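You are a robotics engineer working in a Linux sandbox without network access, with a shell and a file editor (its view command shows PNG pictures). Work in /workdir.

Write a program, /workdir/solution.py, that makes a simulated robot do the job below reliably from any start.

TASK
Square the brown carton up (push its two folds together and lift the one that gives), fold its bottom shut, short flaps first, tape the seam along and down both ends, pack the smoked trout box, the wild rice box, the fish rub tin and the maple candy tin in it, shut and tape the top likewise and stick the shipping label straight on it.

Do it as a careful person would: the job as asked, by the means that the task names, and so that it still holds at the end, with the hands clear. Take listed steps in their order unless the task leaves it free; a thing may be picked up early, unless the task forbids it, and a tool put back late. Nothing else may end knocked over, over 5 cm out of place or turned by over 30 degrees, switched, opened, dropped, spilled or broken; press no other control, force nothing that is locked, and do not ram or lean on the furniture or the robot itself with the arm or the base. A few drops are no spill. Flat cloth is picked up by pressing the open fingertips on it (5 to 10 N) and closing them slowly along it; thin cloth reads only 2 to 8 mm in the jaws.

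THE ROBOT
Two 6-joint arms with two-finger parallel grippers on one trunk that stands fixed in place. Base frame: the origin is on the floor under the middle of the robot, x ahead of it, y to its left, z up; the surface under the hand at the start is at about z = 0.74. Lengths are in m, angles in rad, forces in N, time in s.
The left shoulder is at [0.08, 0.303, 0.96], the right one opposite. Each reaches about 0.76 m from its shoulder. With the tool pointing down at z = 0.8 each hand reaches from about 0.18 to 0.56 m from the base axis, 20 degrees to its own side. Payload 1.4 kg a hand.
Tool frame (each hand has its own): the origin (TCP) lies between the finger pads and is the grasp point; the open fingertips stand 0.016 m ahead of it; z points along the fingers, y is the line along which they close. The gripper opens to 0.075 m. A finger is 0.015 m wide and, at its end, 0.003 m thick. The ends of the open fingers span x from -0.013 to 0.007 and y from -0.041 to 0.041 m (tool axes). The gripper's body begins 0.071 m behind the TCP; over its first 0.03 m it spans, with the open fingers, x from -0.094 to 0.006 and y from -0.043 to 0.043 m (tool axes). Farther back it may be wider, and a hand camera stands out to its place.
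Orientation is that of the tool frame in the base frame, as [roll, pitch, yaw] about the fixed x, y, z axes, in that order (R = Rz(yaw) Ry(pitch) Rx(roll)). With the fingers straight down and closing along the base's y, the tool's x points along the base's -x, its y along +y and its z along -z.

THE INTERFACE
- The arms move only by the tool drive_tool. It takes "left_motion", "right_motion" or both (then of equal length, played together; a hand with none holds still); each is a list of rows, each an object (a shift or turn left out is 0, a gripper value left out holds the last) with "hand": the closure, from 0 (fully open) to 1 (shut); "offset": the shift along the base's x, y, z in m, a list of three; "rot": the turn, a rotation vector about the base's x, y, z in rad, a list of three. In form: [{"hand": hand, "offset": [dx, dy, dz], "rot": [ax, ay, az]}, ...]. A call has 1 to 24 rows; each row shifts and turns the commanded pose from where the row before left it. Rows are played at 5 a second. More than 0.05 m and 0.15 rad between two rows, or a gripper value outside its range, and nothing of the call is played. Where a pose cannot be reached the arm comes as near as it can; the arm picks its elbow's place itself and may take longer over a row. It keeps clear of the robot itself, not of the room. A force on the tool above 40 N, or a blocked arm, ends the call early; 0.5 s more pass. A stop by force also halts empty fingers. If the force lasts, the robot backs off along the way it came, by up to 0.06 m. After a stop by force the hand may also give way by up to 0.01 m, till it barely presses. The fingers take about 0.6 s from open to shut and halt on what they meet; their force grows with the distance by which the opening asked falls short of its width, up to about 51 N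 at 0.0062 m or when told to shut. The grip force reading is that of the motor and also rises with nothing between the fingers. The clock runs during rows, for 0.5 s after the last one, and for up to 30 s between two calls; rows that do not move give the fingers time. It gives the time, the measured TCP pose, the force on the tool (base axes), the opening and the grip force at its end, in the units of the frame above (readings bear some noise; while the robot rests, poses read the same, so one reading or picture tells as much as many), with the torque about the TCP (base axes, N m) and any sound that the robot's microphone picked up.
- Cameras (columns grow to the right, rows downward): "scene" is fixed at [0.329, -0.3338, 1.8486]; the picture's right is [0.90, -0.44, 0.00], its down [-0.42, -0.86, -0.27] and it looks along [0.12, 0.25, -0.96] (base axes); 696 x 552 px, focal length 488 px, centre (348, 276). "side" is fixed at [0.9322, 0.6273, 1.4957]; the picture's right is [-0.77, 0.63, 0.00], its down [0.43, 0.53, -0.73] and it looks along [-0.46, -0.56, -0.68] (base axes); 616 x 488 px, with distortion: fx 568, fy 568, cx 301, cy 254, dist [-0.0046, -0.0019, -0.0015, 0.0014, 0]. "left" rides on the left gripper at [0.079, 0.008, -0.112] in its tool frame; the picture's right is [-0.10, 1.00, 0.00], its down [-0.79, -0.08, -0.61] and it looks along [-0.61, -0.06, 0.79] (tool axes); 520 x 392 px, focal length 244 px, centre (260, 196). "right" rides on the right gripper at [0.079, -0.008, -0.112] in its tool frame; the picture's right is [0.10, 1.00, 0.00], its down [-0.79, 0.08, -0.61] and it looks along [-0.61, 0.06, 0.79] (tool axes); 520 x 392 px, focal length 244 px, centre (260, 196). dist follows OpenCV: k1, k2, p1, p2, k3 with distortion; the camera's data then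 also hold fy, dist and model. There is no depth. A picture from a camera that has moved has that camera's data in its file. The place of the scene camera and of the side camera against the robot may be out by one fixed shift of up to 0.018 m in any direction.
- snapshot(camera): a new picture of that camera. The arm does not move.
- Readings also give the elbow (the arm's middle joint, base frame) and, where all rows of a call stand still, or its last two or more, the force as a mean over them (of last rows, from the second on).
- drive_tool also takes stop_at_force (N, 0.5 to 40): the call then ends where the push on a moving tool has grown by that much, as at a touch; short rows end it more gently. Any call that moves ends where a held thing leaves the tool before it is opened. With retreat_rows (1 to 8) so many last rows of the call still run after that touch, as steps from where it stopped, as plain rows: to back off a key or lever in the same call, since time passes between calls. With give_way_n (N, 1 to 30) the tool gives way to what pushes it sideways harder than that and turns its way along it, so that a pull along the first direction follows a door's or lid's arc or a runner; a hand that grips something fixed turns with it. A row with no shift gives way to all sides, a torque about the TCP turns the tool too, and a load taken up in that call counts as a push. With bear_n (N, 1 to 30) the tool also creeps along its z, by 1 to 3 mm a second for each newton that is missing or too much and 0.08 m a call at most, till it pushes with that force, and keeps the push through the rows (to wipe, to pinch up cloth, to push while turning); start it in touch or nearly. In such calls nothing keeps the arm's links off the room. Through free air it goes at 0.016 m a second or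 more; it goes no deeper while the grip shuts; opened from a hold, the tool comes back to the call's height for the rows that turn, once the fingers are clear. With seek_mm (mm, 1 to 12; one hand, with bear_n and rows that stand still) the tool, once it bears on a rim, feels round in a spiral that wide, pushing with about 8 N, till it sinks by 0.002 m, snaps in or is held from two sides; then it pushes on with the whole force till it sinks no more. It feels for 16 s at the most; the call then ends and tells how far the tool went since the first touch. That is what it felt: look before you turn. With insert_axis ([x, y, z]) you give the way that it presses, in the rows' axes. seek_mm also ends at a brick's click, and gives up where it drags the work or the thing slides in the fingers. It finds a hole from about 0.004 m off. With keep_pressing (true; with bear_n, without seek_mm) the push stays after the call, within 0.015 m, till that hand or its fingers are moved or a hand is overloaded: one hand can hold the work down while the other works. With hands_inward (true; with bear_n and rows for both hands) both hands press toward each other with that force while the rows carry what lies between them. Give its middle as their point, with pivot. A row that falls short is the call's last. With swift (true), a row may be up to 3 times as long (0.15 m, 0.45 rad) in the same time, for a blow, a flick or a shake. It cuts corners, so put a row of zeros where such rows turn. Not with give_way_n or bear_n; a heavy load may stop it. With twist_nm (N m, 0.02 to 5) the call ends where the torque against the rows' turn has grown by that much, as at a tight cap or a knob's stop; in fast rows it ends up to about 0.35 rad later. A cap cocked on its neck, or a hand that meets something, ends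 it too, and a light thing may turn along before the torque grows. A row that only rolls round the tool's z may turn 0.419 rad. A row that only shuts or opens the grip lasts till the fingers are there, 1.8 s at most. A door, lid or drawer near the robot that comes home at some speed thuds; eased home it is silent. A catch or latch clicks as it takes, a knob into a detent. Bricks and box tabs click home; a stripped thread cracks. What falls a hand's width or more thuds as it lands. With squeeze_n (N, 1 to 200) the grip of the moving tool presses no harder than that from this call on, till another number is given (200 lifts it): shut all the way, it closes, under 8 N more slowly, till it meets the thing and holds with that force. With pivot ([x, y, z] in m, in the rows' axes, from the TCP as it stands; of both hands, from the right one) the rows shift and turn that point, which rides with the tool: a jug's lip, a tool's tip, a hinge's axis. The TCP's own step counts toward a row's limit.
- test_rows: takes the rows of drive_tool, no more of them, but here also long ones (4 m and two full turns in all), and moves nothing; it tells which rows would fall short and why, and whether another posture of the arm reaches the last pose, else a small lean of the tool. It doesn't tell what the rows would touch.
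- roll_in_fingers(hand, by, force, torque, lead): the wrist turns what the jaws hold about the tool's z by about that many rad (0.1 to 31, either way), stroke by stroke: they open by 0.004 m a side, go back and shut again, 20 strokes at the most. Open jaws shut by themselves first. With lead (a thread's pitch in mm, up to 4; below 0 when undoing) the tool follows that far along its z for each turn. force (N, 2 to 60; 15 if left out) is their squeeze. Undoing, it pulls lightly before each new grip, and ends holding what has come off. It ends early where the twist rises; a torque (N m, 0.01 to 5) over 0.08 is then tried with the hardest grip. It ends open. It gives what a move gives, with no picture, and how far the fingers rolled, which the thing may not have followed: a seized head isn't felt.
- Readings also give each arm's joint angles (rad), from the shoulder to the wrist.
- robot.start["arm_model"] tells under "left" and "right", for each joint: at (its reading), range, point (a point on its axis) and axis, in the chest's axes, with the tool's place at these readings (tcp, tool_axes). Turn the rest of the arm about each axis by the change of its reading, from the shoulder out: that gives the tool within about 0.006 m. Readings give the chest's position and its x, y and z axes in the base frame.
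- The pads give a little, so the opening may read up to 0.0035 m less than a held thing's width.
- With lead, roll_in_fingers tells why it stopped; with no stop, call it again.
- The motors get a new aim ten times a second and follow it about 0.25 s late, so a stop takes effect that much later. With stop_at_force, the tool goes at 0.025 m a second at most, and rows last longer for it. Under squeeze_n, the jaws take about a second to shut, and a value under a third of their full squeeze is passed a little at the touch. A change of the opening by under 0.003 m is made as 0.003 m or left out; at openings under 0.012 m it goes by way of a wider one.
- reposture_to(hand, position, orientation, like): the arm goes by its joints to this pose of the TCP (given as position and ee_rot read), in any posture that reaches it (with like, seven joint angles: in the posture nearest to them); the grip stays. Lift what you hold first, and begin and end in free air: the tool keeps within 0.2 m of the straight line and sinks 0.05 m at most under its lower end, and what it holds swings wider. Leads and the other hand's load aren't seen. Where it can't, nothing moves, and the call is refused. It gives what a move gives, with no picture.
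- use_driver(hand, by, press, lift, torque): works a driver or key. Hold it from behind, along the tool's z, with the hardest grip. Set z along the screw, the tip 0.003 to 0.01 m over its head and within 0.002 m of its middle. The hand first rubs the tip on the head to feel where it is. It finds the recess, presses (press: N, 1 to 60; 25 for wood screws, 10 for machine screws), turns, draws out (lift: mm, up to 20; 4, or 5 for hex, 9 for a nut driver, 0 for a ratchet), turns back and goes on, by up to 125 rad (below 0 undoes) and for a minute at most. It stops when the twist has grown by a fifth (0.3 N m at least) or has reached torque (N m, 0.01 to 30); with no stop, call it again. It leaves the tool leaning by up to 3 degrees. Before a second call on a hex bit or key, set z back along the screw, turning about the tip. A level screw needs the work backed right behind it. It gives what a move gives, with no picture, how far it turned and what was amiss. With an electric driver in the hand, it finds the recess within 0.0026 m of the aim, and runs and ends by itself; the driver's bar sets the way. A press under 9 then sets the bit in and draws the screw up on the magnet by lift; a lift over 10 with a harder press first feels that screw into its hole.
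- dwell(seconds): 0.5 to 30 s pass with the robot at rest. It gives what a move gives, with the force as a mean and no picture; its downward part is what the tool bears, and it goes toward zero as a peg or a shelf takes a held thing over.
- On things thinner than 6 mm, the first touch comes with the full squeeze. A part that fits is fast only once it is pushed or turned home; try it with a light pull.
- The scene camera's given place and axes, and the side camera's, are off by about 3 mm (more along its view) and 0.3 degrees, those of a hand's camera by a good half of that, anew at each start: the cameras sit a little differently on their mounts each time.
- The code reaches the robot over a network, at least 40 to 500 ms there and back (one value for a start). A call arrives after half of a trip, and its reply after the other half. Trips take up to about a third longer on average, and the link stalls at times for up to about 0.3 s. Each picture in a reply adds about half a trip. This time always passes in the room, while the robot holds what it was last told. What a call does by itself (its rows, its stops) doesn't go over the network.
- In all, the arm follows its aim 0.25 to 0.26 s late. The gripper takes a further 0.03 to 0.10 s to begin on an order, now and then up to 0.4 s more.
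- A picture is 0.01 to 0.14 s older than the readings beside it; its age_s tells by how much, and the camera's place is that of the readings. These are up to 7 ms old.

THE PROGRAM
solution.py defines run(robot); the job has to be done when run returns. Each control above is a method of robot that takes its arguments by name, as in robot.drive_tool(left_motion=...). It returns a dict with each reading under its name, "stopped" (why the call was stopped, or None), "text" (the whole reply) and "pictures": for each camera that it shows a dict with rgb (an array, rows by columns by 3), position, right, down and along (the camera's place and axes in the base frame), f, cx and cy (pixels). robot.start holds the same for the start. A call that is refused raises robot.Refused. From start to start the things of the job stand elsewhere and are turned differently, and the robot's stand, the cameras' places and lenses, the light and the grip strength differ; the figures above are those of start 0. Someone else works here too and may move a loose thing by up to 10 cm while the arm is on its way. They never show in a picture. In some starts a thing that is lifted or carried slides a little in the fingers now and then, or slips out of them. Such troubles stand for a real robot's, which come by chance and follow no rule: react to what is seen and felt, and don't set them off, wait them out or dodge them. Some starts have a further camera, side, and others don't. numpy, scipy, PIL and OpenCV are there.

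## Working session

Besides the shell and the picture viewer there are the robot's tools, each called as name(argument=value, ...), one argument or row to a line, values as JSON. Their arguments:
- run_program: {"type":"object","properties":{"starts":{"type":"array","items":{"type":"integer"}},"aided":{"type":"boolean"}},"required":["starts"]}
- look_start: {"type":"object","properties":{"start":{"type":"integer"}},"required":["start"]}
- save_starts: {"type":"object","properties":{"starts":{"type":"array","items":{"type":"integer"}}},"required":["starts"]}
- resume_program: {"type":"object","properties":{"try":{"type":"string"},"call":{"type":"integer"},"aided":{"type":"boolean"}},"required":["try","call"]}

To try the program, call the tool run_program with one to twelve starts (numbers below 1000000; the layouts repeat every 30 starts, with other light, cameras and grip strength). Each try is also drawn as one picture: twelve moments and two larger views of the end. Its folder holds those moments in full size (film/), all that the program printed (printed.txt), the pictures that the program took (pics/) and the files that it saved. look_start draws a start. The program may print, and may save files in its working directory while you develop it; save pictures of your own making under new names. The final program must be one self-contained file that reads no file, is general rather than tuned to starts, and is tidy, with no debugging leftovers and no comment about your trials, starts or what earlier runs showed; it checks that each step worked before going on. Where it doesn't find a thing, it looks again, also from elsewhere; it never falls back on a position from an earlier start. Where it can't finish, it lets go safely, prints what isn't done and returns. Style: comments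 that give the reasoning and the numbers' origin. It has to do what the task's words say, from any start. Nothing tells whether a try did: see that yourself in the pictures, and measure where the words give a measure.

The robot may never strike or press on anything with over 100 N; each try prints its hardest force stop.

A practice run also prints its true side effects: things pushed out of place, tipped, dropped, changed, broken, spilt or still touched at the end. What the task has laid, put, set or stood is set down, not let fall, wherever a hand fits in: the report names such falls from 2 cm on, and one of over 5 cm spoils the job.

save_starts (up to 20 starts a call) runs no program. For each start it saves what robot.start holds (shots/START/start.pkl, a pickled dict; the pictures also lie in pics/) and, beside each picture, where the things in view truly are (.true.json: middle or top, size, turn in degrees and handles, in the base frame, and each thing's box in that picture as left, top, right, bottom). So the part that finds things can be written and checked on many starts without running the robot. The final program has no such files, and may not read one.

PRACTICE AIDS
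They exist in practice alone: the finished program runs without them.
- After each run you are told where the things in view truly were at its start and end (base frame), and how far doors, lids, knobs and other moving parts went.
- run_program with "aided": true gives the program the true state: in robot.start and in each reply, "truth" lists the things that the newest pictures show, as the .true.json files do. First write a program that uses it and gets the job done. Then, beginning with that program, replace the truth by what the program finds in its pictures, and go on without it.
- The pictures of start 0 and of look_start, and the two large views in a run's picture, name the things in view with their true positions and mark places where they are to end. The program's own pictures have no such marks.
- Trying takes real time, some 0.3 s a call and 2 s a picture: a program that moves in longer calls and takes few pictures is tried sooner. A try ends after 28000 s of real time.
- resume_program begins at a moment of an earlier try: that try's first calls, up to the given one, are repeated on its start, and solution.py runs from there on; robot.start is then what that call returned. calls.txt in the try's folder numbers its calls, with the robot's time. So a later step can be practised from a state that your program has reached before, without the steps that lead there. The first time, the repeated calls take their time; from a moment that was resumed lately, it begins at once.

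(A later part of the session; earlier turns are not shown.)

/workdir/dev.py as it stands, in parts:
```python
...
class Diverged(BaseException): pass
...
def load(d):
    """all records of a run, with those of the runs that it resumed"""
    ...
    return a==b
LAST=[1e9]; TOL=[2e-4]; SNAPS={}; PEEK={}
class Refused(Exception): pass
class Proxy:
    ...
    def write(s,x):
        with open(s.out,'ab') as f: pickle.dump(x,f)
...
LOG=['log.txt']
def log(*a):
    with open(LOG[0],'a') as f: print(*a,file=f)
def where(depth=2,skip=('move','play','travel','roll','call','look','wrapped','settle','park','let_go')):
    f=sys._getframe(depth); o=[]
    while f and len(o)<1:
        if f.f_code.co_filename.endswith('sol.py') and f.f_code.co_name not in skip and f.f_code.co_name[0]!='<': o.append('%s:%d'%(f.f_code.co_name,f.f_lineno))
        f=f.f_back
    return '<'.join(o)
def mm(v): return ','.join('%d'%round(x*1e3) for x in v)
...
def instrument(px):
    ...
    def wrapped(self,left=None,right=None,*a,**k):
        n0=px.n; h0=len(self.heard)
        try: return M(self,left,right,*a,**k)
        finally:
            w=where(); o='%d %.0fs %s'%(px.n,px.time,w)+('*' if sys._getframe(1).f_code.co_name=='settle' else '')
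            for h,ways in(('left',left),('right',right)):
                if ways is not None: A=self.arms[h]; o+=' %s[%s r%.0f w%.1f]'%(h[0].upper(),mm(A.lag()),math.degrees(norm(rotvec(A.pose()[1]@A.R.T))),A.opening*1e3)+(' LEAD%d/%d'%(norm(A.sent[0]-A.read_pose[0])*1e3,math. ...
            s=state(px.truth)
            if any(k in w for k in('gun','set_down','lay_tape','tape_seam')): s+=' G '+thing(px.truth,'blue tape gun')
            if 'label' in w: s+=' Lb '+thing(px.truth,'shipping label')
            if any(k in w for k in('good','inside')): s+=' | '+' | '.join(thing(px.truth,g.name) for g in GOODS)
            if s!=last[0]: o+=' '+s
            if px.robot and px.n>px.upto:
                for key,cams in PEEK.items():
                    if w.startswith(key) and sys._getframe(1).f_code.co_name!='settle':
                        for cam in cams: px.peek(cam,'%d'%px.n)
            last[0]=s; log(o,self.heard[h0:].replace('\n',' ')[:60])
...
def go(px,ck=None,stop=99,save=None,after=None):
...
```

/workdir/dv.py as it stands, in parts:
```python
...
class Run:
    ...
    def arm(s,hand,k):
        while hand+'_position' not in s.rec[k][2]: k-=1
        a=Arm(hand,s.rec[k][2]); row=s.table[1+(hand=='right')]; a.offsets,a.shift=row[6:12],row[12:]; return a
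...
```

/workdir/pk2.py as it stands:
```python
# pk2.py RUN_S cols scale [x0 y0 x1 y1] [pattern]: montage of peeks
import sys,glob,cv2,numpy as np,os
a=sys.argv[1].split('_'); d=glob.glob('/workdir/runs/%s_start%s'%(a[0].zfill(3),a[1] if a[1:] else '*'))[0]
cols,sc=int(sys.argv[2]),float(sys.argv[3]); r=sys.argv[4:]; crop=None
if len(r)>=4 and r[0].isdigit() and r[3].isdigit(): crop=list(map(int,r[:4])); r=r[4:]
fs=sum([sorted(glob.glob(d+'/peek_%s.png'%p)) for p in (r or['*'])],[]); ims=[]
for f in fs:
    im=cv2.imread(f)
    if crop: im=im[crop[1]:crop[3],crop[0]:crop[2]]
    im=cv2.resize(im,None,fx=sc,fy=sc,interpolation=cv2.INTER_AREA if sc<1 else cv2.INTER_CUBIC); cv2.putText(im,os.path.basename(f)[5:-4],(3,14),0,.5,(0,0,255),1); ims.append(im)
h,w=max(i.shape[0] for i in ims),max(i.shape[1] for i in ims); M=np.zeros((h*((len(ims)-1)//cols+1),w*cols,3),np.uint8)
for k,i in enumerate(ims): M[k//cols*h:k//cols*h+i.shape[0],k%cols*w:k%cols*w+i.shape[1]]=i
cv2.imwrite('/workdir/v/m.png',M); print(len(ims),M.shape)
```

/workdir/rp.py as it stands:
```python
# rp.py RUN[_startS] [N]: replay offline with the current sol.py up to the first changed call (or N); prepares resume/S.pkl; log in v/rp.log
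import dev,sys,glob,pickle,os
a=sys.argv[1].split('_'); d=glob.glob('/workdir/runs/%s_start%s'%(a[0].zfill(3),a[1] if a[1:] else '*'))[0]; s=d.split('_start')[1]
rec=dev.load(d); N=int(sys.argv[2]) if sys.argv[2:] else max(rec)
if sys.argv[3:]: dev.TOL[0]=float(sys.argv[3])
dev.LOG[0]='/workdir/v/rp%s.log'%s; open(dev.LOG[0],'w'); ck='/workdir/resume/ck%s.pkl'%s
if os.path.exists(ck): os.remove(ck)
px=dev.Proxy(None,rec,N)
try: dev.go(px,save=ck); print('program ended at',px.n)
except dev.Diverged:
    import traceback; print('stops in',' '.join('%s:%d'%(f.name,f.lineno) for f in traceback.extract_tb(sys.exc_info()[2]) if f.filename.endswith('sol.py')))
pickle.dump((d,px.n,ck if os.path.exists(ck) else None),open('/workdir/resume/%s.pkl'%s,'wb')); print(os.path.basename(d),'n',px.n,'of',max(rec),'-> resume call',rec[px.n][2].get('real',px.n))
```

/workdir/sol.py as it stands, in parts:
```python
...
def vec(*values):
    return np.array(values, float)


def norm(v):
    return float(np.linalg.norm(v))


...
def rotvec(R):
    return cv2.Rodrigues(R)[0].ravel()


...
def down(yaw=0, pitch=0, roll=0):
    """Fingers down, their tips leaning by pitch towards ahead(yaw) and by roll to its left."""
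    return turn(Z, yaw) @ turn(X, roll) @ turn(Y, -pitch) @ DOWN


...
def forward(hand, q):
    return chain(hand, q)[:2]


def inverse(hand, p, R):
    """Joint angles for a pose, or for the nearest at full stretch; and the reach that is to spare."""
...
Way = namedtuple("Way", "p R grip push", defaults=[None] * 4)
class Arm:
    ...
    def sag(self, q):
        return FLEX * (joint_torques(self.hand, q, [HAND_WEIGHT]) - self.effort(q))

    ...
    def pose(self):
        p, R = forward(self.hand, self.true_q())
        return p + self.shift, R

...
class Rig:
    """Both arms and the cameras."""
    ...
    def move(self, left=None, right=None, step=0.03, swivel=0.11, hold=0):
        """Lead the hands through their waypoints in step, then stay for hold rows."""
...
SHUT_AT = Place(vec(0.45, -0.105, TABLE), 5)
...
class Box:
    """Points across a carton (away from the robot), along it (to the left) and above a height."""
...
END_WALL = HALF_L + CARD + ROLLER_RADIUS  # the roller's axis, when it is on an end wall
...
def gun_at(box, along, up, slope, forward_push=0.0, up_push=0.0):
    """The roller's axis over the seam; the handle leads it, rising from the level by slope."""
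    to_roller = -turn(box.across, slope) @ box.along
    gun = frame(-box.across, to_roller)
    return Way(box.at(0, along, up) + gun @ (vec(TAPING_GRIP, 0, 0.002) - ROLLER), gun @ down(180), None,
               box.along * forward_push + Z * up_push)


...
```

resume_program(
  try="084_start23",
  call=226,
)

```text
start 23: the program ran to its end; ended at 432 s after 9 calls; force stops 0; side effects: post carton back bottom is still touched; post carton front bottom is still touched; post gun is still touched; picture: runs/086_start23/film.png
truly, at the start (base frame, m): brown carton middle [0.488, 0.127, 0.742], turned -82.0 degrees; smoked trout box middle [0.529, 0.463, 0.754], turned 90.0 degrees; brown carton inside top [0.444, 0.121, 0.823], turned -82.0 degrees; wild rice box middle [0.359, 0.31, 0.758], turned -111.0 degrees; fish rub tin middle [0.364, 0.444, 0.759], turned 51.0 degrees; maple candy tin middle [0.599, 0.327, 0.759], turned -26.0 degrees; shipping label middle [0.354, -0.459, 0.815], turned -85.0 degrees; brown carton back bottom flap middle [0.42, -0.044, 0.751], turned to 0.0 degrees (shut 90.0, open 0.0); brown carton right bottom flap middle [0.428, -0.073, 0.745], turned to -0.0 degrees (shut 90.0, open 0.0); brown carton front bottom flap middle [0.398, 0.114, 0.742], turned to 0.0 degrees (shut 90.0, open 0.0); brown carton left bottom flap middle [0.397, 0.145, 0.748], turned to 0.0 degrees (shut 90.0, open 0.0); brown carton back wall middle [0.511, -0.031, 0.751], turned to 178.0 degrees (shut 90.0, open 0.0); brown carton right wall middle [0.515, -0.061, 0.745], turned to 2.0 degrees (shut 90.0, open 0.0); brown carton left wall middle [0.484, 0.157, 0.748], turned to 2.0 degrees (shut 90.0, open 0.0); blue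 tape gun middle [0.422, -0.255, 0.769], turned -23.0 degrees; brown carton left top flap middle [0.57, 0.169, 0.748], turned to 0.0 degrees (shut 90.0, open 0.0)
truly, at the end (base frame, m): brown carton middle [0.36, -0.109, 0.871], turned -95.0 degrees; smoked trout box middle [0.529, 0.463, 0.754], turned 90.0 degrees; brown carton inside top [0.442, -0.116, 0.916], turned -95.0 degrees; wild rice box middle [0.402, 0.35, 0.758], turned 179.0 degrees; fish rub tin middle [0.364, 0.444, 0.759], turned 51.0 degrees; maple candy tin middle [0.433, 0.507, 0.759], turned -28.0 degrees; shipping label middle [0.354, -0.459, 0.815], turned -85.0 degrees; brown carton left bottom flap middle [0.45, -0.042, 0.919], turned to 89.5 degrees (shut 90.0, open 0.0); blue tape gun middle [0.416, -0.291, 0.985], turned 159.0 degrees; brown carton left wall middle [0.452, -0.002, 0.871], turned to 92.1 degrees (shut 90.0, open 0.0); brown carton back bottom flap middle [0.484, -0.114, 0.928], turned to 81.5 degrees (shut 90.0, open 0.0); brown carton front bottom flap middle [0.4, -0.113, 0.927], turned to 82.5 degrees (shut 90.0, open 0.0); brown carton back wall middle [0.524, -0.117, 0.871], turned to 87.9 degrees (shut 90.0, open 0.0); brown carton right bottom flap middle [0.434, -0.184, 0.915], turned to 94.4 degrees (shut 90.0, open 0.0); brown carton right wall middle [0.432, -0.225, 0.871], turned to 92.1 degrees (shut 90.0, open 0.0); brown carton left top flap middle [0.452, -0.002, 0.784], turned to 0.0 degrees (shut 90.0, open 0.0)
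truly, parts that move: brown carton back bottom flap turns from 90 (shut) to 0 (open) degrees: 0 at the start, -19.4 to 90.8 on the way, 81.5 at the end; brown carton right bottom flap turns from 90 (shut) to 0 (open) degrees: -0 at the start, -0.4 to 155.5 on the way, 94.4 at the end; brown carton front bottom flap turns from 90 (shut) to 0 (open) degrees: 0 at the start, -0.3 to 90.3 on the way, 82.5 at the end; brown carton left bottom flap turns from 90 (shut) to 0 (open) degrees: 0 at the start, -5.6 to 128.7 on the way, 89.5 at the end; brown carton back wall turns from 90 (shut) to 0 (open) degrees: 178 at the start, 45 to 178 on the way, 87.9 at the end; brown carton right wall turns from 90 (shut) to 0 (open) degrees: 2 at the start, 2 to 135 on the way, 92.1 at the end; brown carton left wall turns from 90 (shut) to 0 (open) degrees: 2 at the start, 2 to 135 on the way, 92.1 at the end; brown carton left top flap turns from 90 (shut) to 0 (open) degrees: 0 at the start, 0 to 0 on the way, 0 at the end
0 0,2,1 None [-4.7, -4.2, -6.5] []
1 1,3,3 None [-5.0, -4.4, -5.6] ['heard: rip']
2 -3,-3,-30 stopped in row 1 (right hand): the arm was blocked; the commanded pose is now the measured one [-0.3, -0.6, -1.9] ['heard: snap']
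3 -3,3,-29 None [1.7, -2.0, -4.8] []
```

```bash
cd /workdir && ./py pk2.py 86 3 0.8 0_scene 0_right 2_right; grep -n -B3 -A1 "was blocked;" runs/06[5-7]*/log.txt | cut -c1-260 | head -30
```

```text
3 (442, 1671, 3)
```

View /workdir/v/m.png

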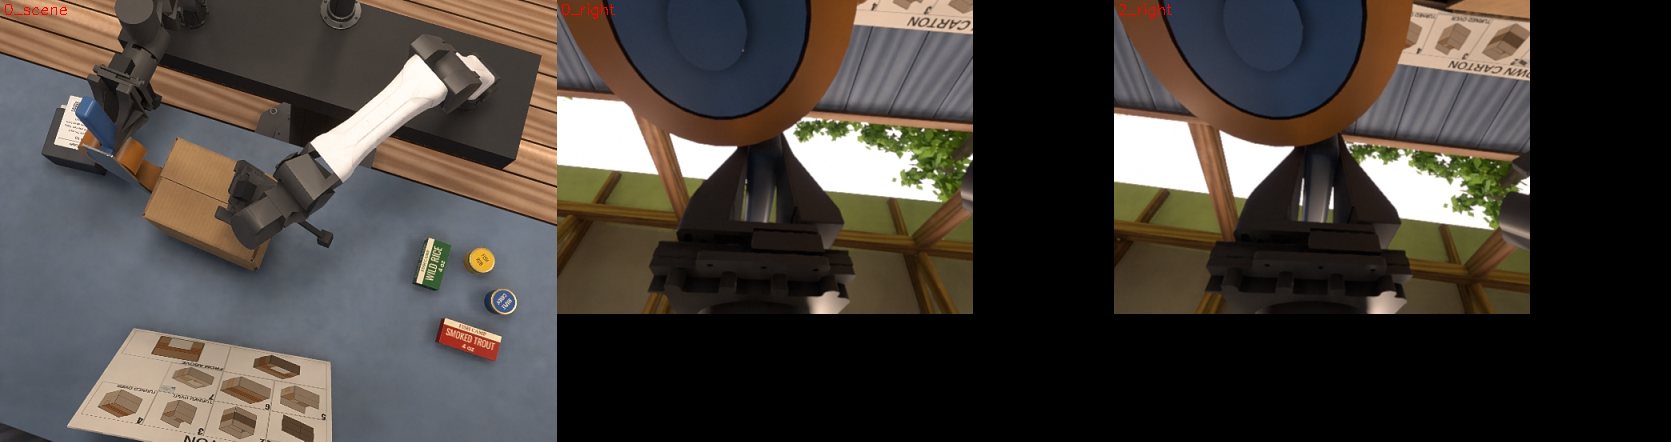

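```bash
cd /workdir && cat > ld2.py <<'E'
import dev,sol,sys,glob
from sol import *
a=sys.argv[1].split('_'); d=glob.glob('/workdir/runs/%s_start%s'%(a[0].zfill(3),a[1]))[0]; rec=dev.load(d); dev.LOG[0]='/dev/null'; dev.TOL[0]=9
C=Rig.call
def call(self,c,**k):
    n=self.robot.n+1; b={h:(A.read_pose,A.pose()) for h,A in self.arms.items()}
    r=C(self,c,**k)
    for h,A in self.arms.items():
        if c=='drive_tool' and h+'_motion' in k:
            rp,tp=b[h] if r['stopped'] else (A.read_pose,A.pose())
            if max(norm(A.sent[0]-rp[0]),norm(A.sent[0]-tp[0]))>.083: print(a[1],n,h,'read %d true %d'%(norm(A.sent[0]-rp[0])*1e3,norm(A.sent[0]-tp[0])*1e3),'true-read',dev.mm(tp[0]-rp[0]),r['stopped'] and 'STOP' or '')
    return r
Rig.call=call
try: dev.go(dev.Proxy(None,rec,max(rec)))
except dev.Diverged: pass
E
for s in 2 19 21 23; do ./py ld2.py 84_$s > v/o$s & done; wait; cat v/o2 v/o19 v/o21 v/o23
```

```text
2 94 left read 116 true 118 true-read -2,1,-2 STOP
2 150 left read 77 true 85 true-read 0,8,-2 
2 150 right read 79 true 90 true-read -1,-9,-7 
2 236 left read 87 true 96 true-read -3,-2,10 
2 237 left read 88 true 96 true-read -3,-2,10 
2 245 left read 92 true 103 true-read -2,-4,12 
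2 276 left read 90 true 100 true-read -2,-5,10 
19 98 right read 77 true 85 true-read -2,-7,-5 
19 186 left read 86 true 89 true-read 8,-3,-1 
19 187 left read 86 true 89 true-read 8,-3,-1 
19 194 left read 90 true 96 true-read 6,-5,3 
19 207 right read 76 true 85 true-read 0,-3,-9 
19 208 right read 74 true 83 true-read 1,-3,-9 
19 226 left read 89 true 94 true-read 7,-4,0 
21 130 left read 78 true 83 true-read 1,5,-1 
21 130 right read 76 true 83 true-read -2,-7,-2 
21 200 right read 82 true 86 true-read 0,0,5 
21 201 right read 82 true 86 true-read 0,0,5 
21 211 right read 85 true 88 true-read 2,-2,2 
21 212 right read 97 true 101 true-read 2,-2,3 
21 213 right read 91 true 94 true-read 2,-2,3 
21 216 left read 98 true 107 true-read -2,-2,8 
21 217 left read 98 true 107 true-read -2,-2,9 
21 262 right read 110 true 103 true-read 3,1,-8 
21 263 right read 93 true 83 true-read 2,-1,-10 
23 116 right read 76 true 89 true-read -1,-8,-14 
23 202 left read 89 true 103 true-read 0,-8,13 
23 203 left read 89 true 103 true-read 0,-7,13 
23 211 left read 92 true 107 true-read 1,-9,12 
23 227 right read 84 true 113 true-read 15,-3,-29 STOP
```

```bash
cd /workdir && ./py - <<'E'
s=open('dev.py').read()
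s=s.replace("""        n0=px.n; h0=len(self.heard)
""","""        if EXP and px.n>=px.upto:
            f=sys._getframe(1); L={}
            while f: L={**f.f_locals,**L}; f=f.f_back
            EXP.pop()(self,L); raise Diverged()
        n0=px.n; h0=len(self.heard)
""").replace("LAST=[1e9];","EXP=[]; LAST=[1e9];").replace("f.f_code.co_filename.endswith('sol.py') and","f.f_code.co_filename.endswith(('sol.py','solution.py')) and")
s=s.replace("' LEAD%d/%d'%(norm(A.sent[0]-A.read_pose[0])*1e3,math.degrees(norm(rotvec(A.sent[1]@A.read_pose[1].T)))) if norm(A.sent[0]-A.read_pose[0])>.065 else ''","' D%d'%(norm(A.sent[0]-A.pose()[0])*1e3) if norm(A.sent[0]-A.pose()[0])>.08 else ''")
open('dev.py','w').write(s)
E
./py rp.py 84_23 226; cat > solution.py <<'E'
import sys; sys.path.insert(0,'/workdir')
import dev
from sol import *
def exp(rig,L):
    box=L['box']; A=rig.right
    def roll(*pose,**k): rig.move(right=gun_at(box,*pose),step=k.get('step',.012),swivel=.07)
    def reset():
        rig.move(left=Way(push=-18*Z)); roll(-END_WALL-.02,-.062,93); roll(-END_WALL,-.07,93); roll(-END_WALL,-.07,93,3)
    def tryit(n,f):
        dev.log('--',n)
        try: f()
        except Failed as e: dev.log('BLOCK',str(e)[:60]); reset()
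    roll(-END_WALL,-.07,93); roll(-END_WALL,-.07,93,3)
    tryit('rolling up',lambda:(roll(-END_WALL,-.02,93,7.5,step=.012),roll(-END_WALL,-.07,93,3,step=.012)))
    tryit('rolling slowly',lambda:(roll(-END_WALL,-.05,93,7.5,step=.002),roll(-END_WALL,-.07,93,3,step=.012)))
    def ramp():
        for f in np.arange(3.5,10,.5): roll(-END_WALL,-.07,93,f)
    tryit('ramp',ramp)
dev.EXP.append(exp)
def run(robot): dev.run(robot)
E
```

```text
stops in tape_bottom:1680 tape_seam:1668 lay_tape:1628 roll:1621 move:298 play:316 call:271
084_start23 n 226 of 229 -> resume call 226
```

resume_program(
  try="084_start23",
  call=226,
  aided=true,
)

```text
start 23: the program ran to its end; ended at 451 s after 22 calls; force stops 0; side effects: post carton back bottom is still touched; post carton front bottom is still touched; post gun is still touched; picture: runs/087_start23/film.png
truly, at the start (base frame, m): brown carton middle [0.488, 0.127, 0.742], turned -82.0 degrees; smoked trout box middle [0.529, 0.463, 0.754], turned 90.0 degrees; brown carton inside top [0.444, 0.121, 0.823], turned -82.0 degrees; wild rice box middle [0.359, 0.31, 0.758], turned -111.0 degrees; fish rub tin middle [0.364, 0.444, 0.759], turned 51.0 degrees; maple candy tin middle [0.599, 0.327, 0.759], turned -26.0 degrees; shipping label middle [0.354, -0.459, 0.815], turned -85.0 degrees; brown carton back bottom flap middle [0.42, -0.044, 0.751], turned to 0.0 degrees (shut 90.0, open 0.0); brown carton right bottom flap middle [0.428, -0.073, 0.745], turned to -0.0 degrees (shut 90.0, open 0.0); brown carton front bottom flap middle [0.398, 0.114, 0.742], turned to 0.0 degrees (shut 90.0, open 0.0); brown carton left bottom flap middle [0.397, 0.145, 0.748], turned to 0.0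 degrees (shut 90.0, open 0.0); brown carton back wall middle [0.511, -0.031, 0.751], turned to 178.0 degrees (shut 90.0, open 0.0); brown carton right wall middle [0.515, -0.061, 0.745], turned to 2.0 degrees (shut 90.0, open 0.0); brown carton left wall middle [0.484, 0.157, 0.748], turned to 2.0 degrees (shut 90.0, open 0.0); blue tape gun middle [0.422, -0.255, 0.769], turned -23.0 degrees; brown carton left top flap middle [0.57, 0.169, 0.748], turned to 0.0 degrees (shut 90.0, open 0.0)
truly, at the end (base frame, m): brown carton middle [0.367, -0.079, 0.871], turned -91.0 degrees; smoked trout box middle [0.529, 0.463, 0.754], turned 90.0 degrees; brown carton inside top [0.449, -0.08, 0.916], turned -91.0 degrees; wild rice box middle [0.402, 0.35, 0.758], turned 179.0 degrees; fish rub tin middle [0.364, 0.444, 0.759], turned 51.0 degrees; maple candy tin middle [0.433, 0.507, 0.759], turned -28.0 degrees; shipping label middle [0.354, -0.459, 0.815], turned -85.0 degrees; brown carton left bottom flap middle [0.452, -0.005, 0.919], turned to 89.5 degrees (shut 90.0, open 0.0); blue tape gun middle [0.445, -0.268, 1.059], turned 36.0 degrees; brown carton back bottom flap middle [0.491, -0.074, 0.928], turned to 81.7 degrees (shut 90.0, open 0.0); brown carton front bottom flap middle [0.408, -0.079, 0.927], turned to 83.7 degrees (shut 90.0, open 0.0); brown carton left wall middle [0.45, 0.035, 0.871], turned to 92.3 degrees (shut 90.0, open 0.0); brown carton back wall middle [0.531, -0.074, 0.871], turned to 87.7 degrees (shut 90.0, open 0.0); brown carton right bottom flap middle [0.447, -0.148, 0.915], turned to 94.1 degrees (shut 90.0, open 0.0); brown carton left top flap middle [0.45, 0.035, 0.784], turned to -0.0 degrees (shut 90.0, open 0.0); brown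 carton right wall middle [0.448, -0.188, 0.871], turned to 92.3 degrees (shut 90.0, open 0.0)
truly, parts that move: brown carton back bottom flap turns from 90 (shut) to 0 (open) degrees: 0 at the start, 0 to 89.8 on the way, 81.7 at the end; brown carton right bottom flap turns from 90 (shut) to 0 (open) degrees: -0 at the start, -0 to 94.4 on the way, 94.1 at the end; brown carton front bottom flap turns from 90 (shut) to 0 (open) degrees: 0 at the start, 0 to 90.3 on the way, 83.7 at the end; brown carton left bottom flap turns from 90 (shut) to 0 (open) degrees: 0 at the start, 0 to 90.2 on the way, 89.5 at the end; brown carton back wall turns from 90 (shut) to 0 (open) degrees: 178 at the start, 87.7 to 178 on the way, 87.7 at the end; brown carton right wall turns from 90 (shut) to 0 (open) degrees: 2 at the start, 2 to 92.3 on the way, 92.3 at the end; brown carton left wall turns from 90 (shut) to 0 (open) degrees: 2 at the start, 2 to 92.3 on the way, 92.3 at the end; brown carton left top flap turns from 90 (shut) to 0 (open) degrees: 0 at the start, 0 to 0 on the way, -0 at the end
```

```bash
cd /workdir && ./lg 87_23 226 | sed 's/ c [0-9].* G / G /; s/ B\[.*\] G / G /' | cut -c1-120; grep -c . runs/087_start23/log.txt; grep -n -e '^--' -e BLOCK runs/087_start23/log.txt
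```

```text
226 lay_tape:1626 R[-1,0,1 r1 w21.8] G 420,-278,1108 y41 t93 
227 exp:13 R[1,-1,2 r1 w21.8] c 441,-108,871 h-4.6 t90 w92 B[90 94 90 90] 
228 exp:13 R[1,1,2 r0 w21.8] 
229 tryit:11 R[0,0,0 r0 w21.8] c 442,-114,871 h-5.1 t90 w92 B[90 94 83 82] heard: rip, snap
230 reset:8 L[0,-7,21 r4 w55.0] D121 
231 reset:8 R[11,8,29 r7 w21.8] B[90 94 83 82] 
232 reset:8 R[10,-4,29 r6 w21.8] 
233 reset:8 R[11,-3,29 r6 w21.8] 
234 tryit:11 R[13,17,41 r11 w21.8] c 448,-84,872 h-2.0 t90 w92 B[90 94 85 84] 
235 tryit:11 R[11,16,56 r13 w21.8] c 448,-83,871 h-1.8 t90 w92 B[90 94 84 82] 
236 ramp:17 R[11,16,56 r13 w21.8] 
237 ramp:17 R[12,16,56 r14 w21.8] 
238 ramp:17 R[12,16,56 r14 w21.8] 
239 ramp:17 R[12,16,56 r14 w21.8] 
240 ramp:17 R[12,16,56 r14 w21.8] 
241 ramp:17 R[12,16,56 r14 w21.8] 
242 ramp:17 R[12,16,56 r14 w21.8] 
243 ramp:17 R[12,16,56 r14 w21.8] 
244 ramp:17 R[12,16,56 r14 w21.8] 
245 ramp:17 R[12,16,56 r14 w21.8] 
246 ramp:17 R[12,16,56 r14 w21.8] c 449,-82,871 h-1.5 t90 w92 B[90 94 84 82] 
247 ramp:17 R[12,17,55 r14 w21.8] c 449,-80,871 h-1.0 t90 w92 B[90 94 84 82] 
248 ramp:17 R[13,19,54 r15 w21.8] c 449,-77,871 h-0.5 t90 w92 B[90 94 84 82] 
40
17:-- rolling up
19:BLOCK an arm stopped (stopped in row 5 (right hand): the arm was b
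24:-- rolling slowly
27:-- ramp
```

```bash
cd /workdir && ./py - <<'E'
import dev,glob,numpy as np
for d in sorted(glob.glob('runs/08[0-4]_*')):
    try: r=dev.load(d)
    except Exception: continue
    last=None
    for k in sorted(r):
        c,a,y=r[k]
        if c=='drive_tool' and (y['stopped'] or 'out of reach' in y['text']):
            print(d[5:],k,list(a),str(y['stopped'])[:150],[ (h[0],dev.mm(np.subtract(y[h+'_position'],last[h+'_position'])),np.round(last[h+'_contact_force']).tolist(),np.round(y[h+'_contact_force']).tolist()) for h in('left','right') if h+'_motion' not in a])
        if 'left_position' in y: last=y
E
./py - <<'E'
from dv import *
import glob
for d in sorted(glob.glob('runs/08[0-4]_*')):
    try: r=Run(d[5:].replace('_start','_'))
    except Exception as e: continue
    o=[]
    for hand,(p,R) in (('right',gun_at(Box(SHUT_AT,.924),-END_WALL,-.06,93)[:2]),('right',gun_at(Box(SHUT_AT,.924),END_WALL,-.06,3)[:2]),('left',(vec(.45,-.04,.93),down(-90,40)))):
        a=r.arm(hand,1); q=inverse(hand,p-a.shift,R)[0]; o.append(mm(p-forward(hand,q-a.offsets-a.sag(q))[0]))
    print(d[5:],o)
E
```

```text
081_start0 165 ['left_motion', 'right_motion'] stopped in row 4 (left hand): the force on the tool passed its limit at 40 N (the readings are from after the stop); the commanded pose is now the mea []
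081_start14 214 ['left_motion', 'right_motion'] stopped in row 7 (left hand): the force on the tool passed its limit at 40 N (the readings are from after the stop); the commanded pose is now the mea []
081_start19 83 ['left_motion', 'right_motion'] None []
081_start2 125 ['left_motion', 'right_motion'] stopped in row 8 (left hand): the force on the tool passed its limit at 40 N (the readings are from after the stop); the commanded pose is now the mea []
081_start21 118 ['left_motion', 'right_motion'] stopped in row 4 (left hand): the force on the tool passed its limit at 42 N (the readings are from after the stop); the commanded pose is now the mea []
081_start8 111 ['left_motion', 'right_motion'] None []
082_start2 182 ['right_motion'] stopped in row 4 (right hand): the held thing left the tool; the commanded pose is now the measured one [('l', '0,1,0', [2.0, -2.0, 2.0], [0.0, 0.0, -1.0])]
082_start8 207 ['left_motion', 'right_motion'] stopped in row 2 (left hand): the arm was blocked (hand on something outside); the commanded pose is now the measured one []
083_start2 182 ['right_motion'] stopped in row 4 (right hand): the held thing left the tool; the commanded pose is now the measured one [('l', '0,1,0', [2.0, -2.0, 2.0], [0.0, 0.0, -1.0])]
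084_start10 55 ['right_motion'] None [('l', '0,0,0', [-0.0, -0.0, 0.0], [-1.0, -1.0, -1.0])]
084_start2 94 ['left_motion'] stopped in row 4 (left hand): the held thing left the tool; the commanded pose is now the measured one [('r', '0,0,0', [1.0, 2.0, -1.0], [-0.0, 1.0, -1.0])]
084_start2 201 ['right_motion'] stopped in row 4 (right hand): the held thing left the tool; the commanded pose is now the measured one [('l', '0,2,0', [1.0, -2.0, 1.0], [-1.0, 0.0, 0.0])]
084_start23 167 ['right_motion'] stopped in row 4 (right hand): the held thing left the tool; the commanded pose is now the measured one [('l', '0,1,0', [2.0, -3.0, 1.0], [0.0, -0.0, 0.0])]
084_start23 227 ['right_motion'] stopped in row 4 (right hand): the arm was blocked; the commanded pose is now the measured one [('l', '4,-6,12', [1.0, 0.0, 20.0], [0.0, 1.0, 2.0])]
084_start8 64 ['left_motion'] stopped in row 1 (left hand): the force on the tool passed its limit at 40 N (the readings are from after the stop); the commanded pose is now the mea [('r', '0,0,0', [0.0, -2.0, 1.0], [0.0, -0.0, -0.0])]
084_start8 65 ['left_motion'] stopped in row 1 (left hand): the force on the tool passed its limit at 40 N (the readings are from after the stop); the commanded pose is now the mea [('r', '0,0,0', [0.0, -0.0, -0.0], [0.0, 0.0, 0.0])]
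081_start0 ['-6,-3,8', '-7,-4,1', '-1,-2,1']
081_start14 ['4,1,-2', '-3,-2,-7', '-1,1,-5']
081_start19 ['1,0,-3', '1,0,-4', '4,0,-9']
081_start2 ['2,-2,-1', '-3,-4,-7', '-3,0,0']
081_start21 ['0,1,1', '0,-5,-8', '-3,0,-1']
081_start8 ['-3,1,4', '-9,-2,-3', '1,-1,0']
082_start19 ['0,0,-2', '-1,-2,-4', '4,1,-9']
082_start2 ['3,-2,-2', '-2,-4,-7', '-4,0,0']
082_start21 ['0,1,0', '1,-4,-6', '-3,0,0']
082_start8 ['-2,0,5', '-9,-2,-3', '2,0,0']
083_start2 ['3,-2,-2', '-2,-4,-7', '-4,0,0']
084_start10 ['9,-2,-9', '10,-6,-11', '-2,0,-3']
084_start19 ['1,0,-3', '1,-1,-4', '4,0,-10']
084_start2 ['3,-2,-1', '-4,-5,-8', '-5,0,0']
084_start21 ['0,1,0', '0,-4,-6', '-3,0,0']
084_start23 ['17,0,-23', '13,-1,-17', '-1,-5,1']
084_start8 ['-3,1,4', '-8,-3,-3', '2,0,0']
```

```bash
cd /workdir && ls && wc -l parts/*.py
```

```text
__pycache__
ba.py
ba2.py
ba3.py
ba4.py
ba5.py
calfit.py
cam.py
cap.py
cl.py
core.py
crop.py
dev.py
devsol.py
dry.py
dv.py
ed.py
fl.py
gn.py
hue.py
l
l.txt
lab1.py
lab2.py
last
ld.py
ld2.py
lg
lib.py
ll
mk
mont.py
old
parts
pic.py
pics
pk.py
pk2.py
py
r.txt
resume
rp.py
runs
shots
sol.py
solution.py
st
st.py
start0
tp.py
truth0.pkl
tst.py
tv.py
tv2.py
v
vis.py
vs.py
   15 parts/00_head.py
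  136 parts/10_geometry.py
  255 parts/20_motion.py
  156 parts/30_calibration.py
  233 parts/40_vision.py
   84 parts/45_carton_vision.py
  209 parts/50_room.py
  182 parts/60_clear.py
  123 parts/70_erect.py
  192 parts/75_flaps.py
  105 parts/80_tape.py
   86 parts/85_pack.py
   79 parts/88_label.py
   37 parts/90_run.py
 1892 total
```

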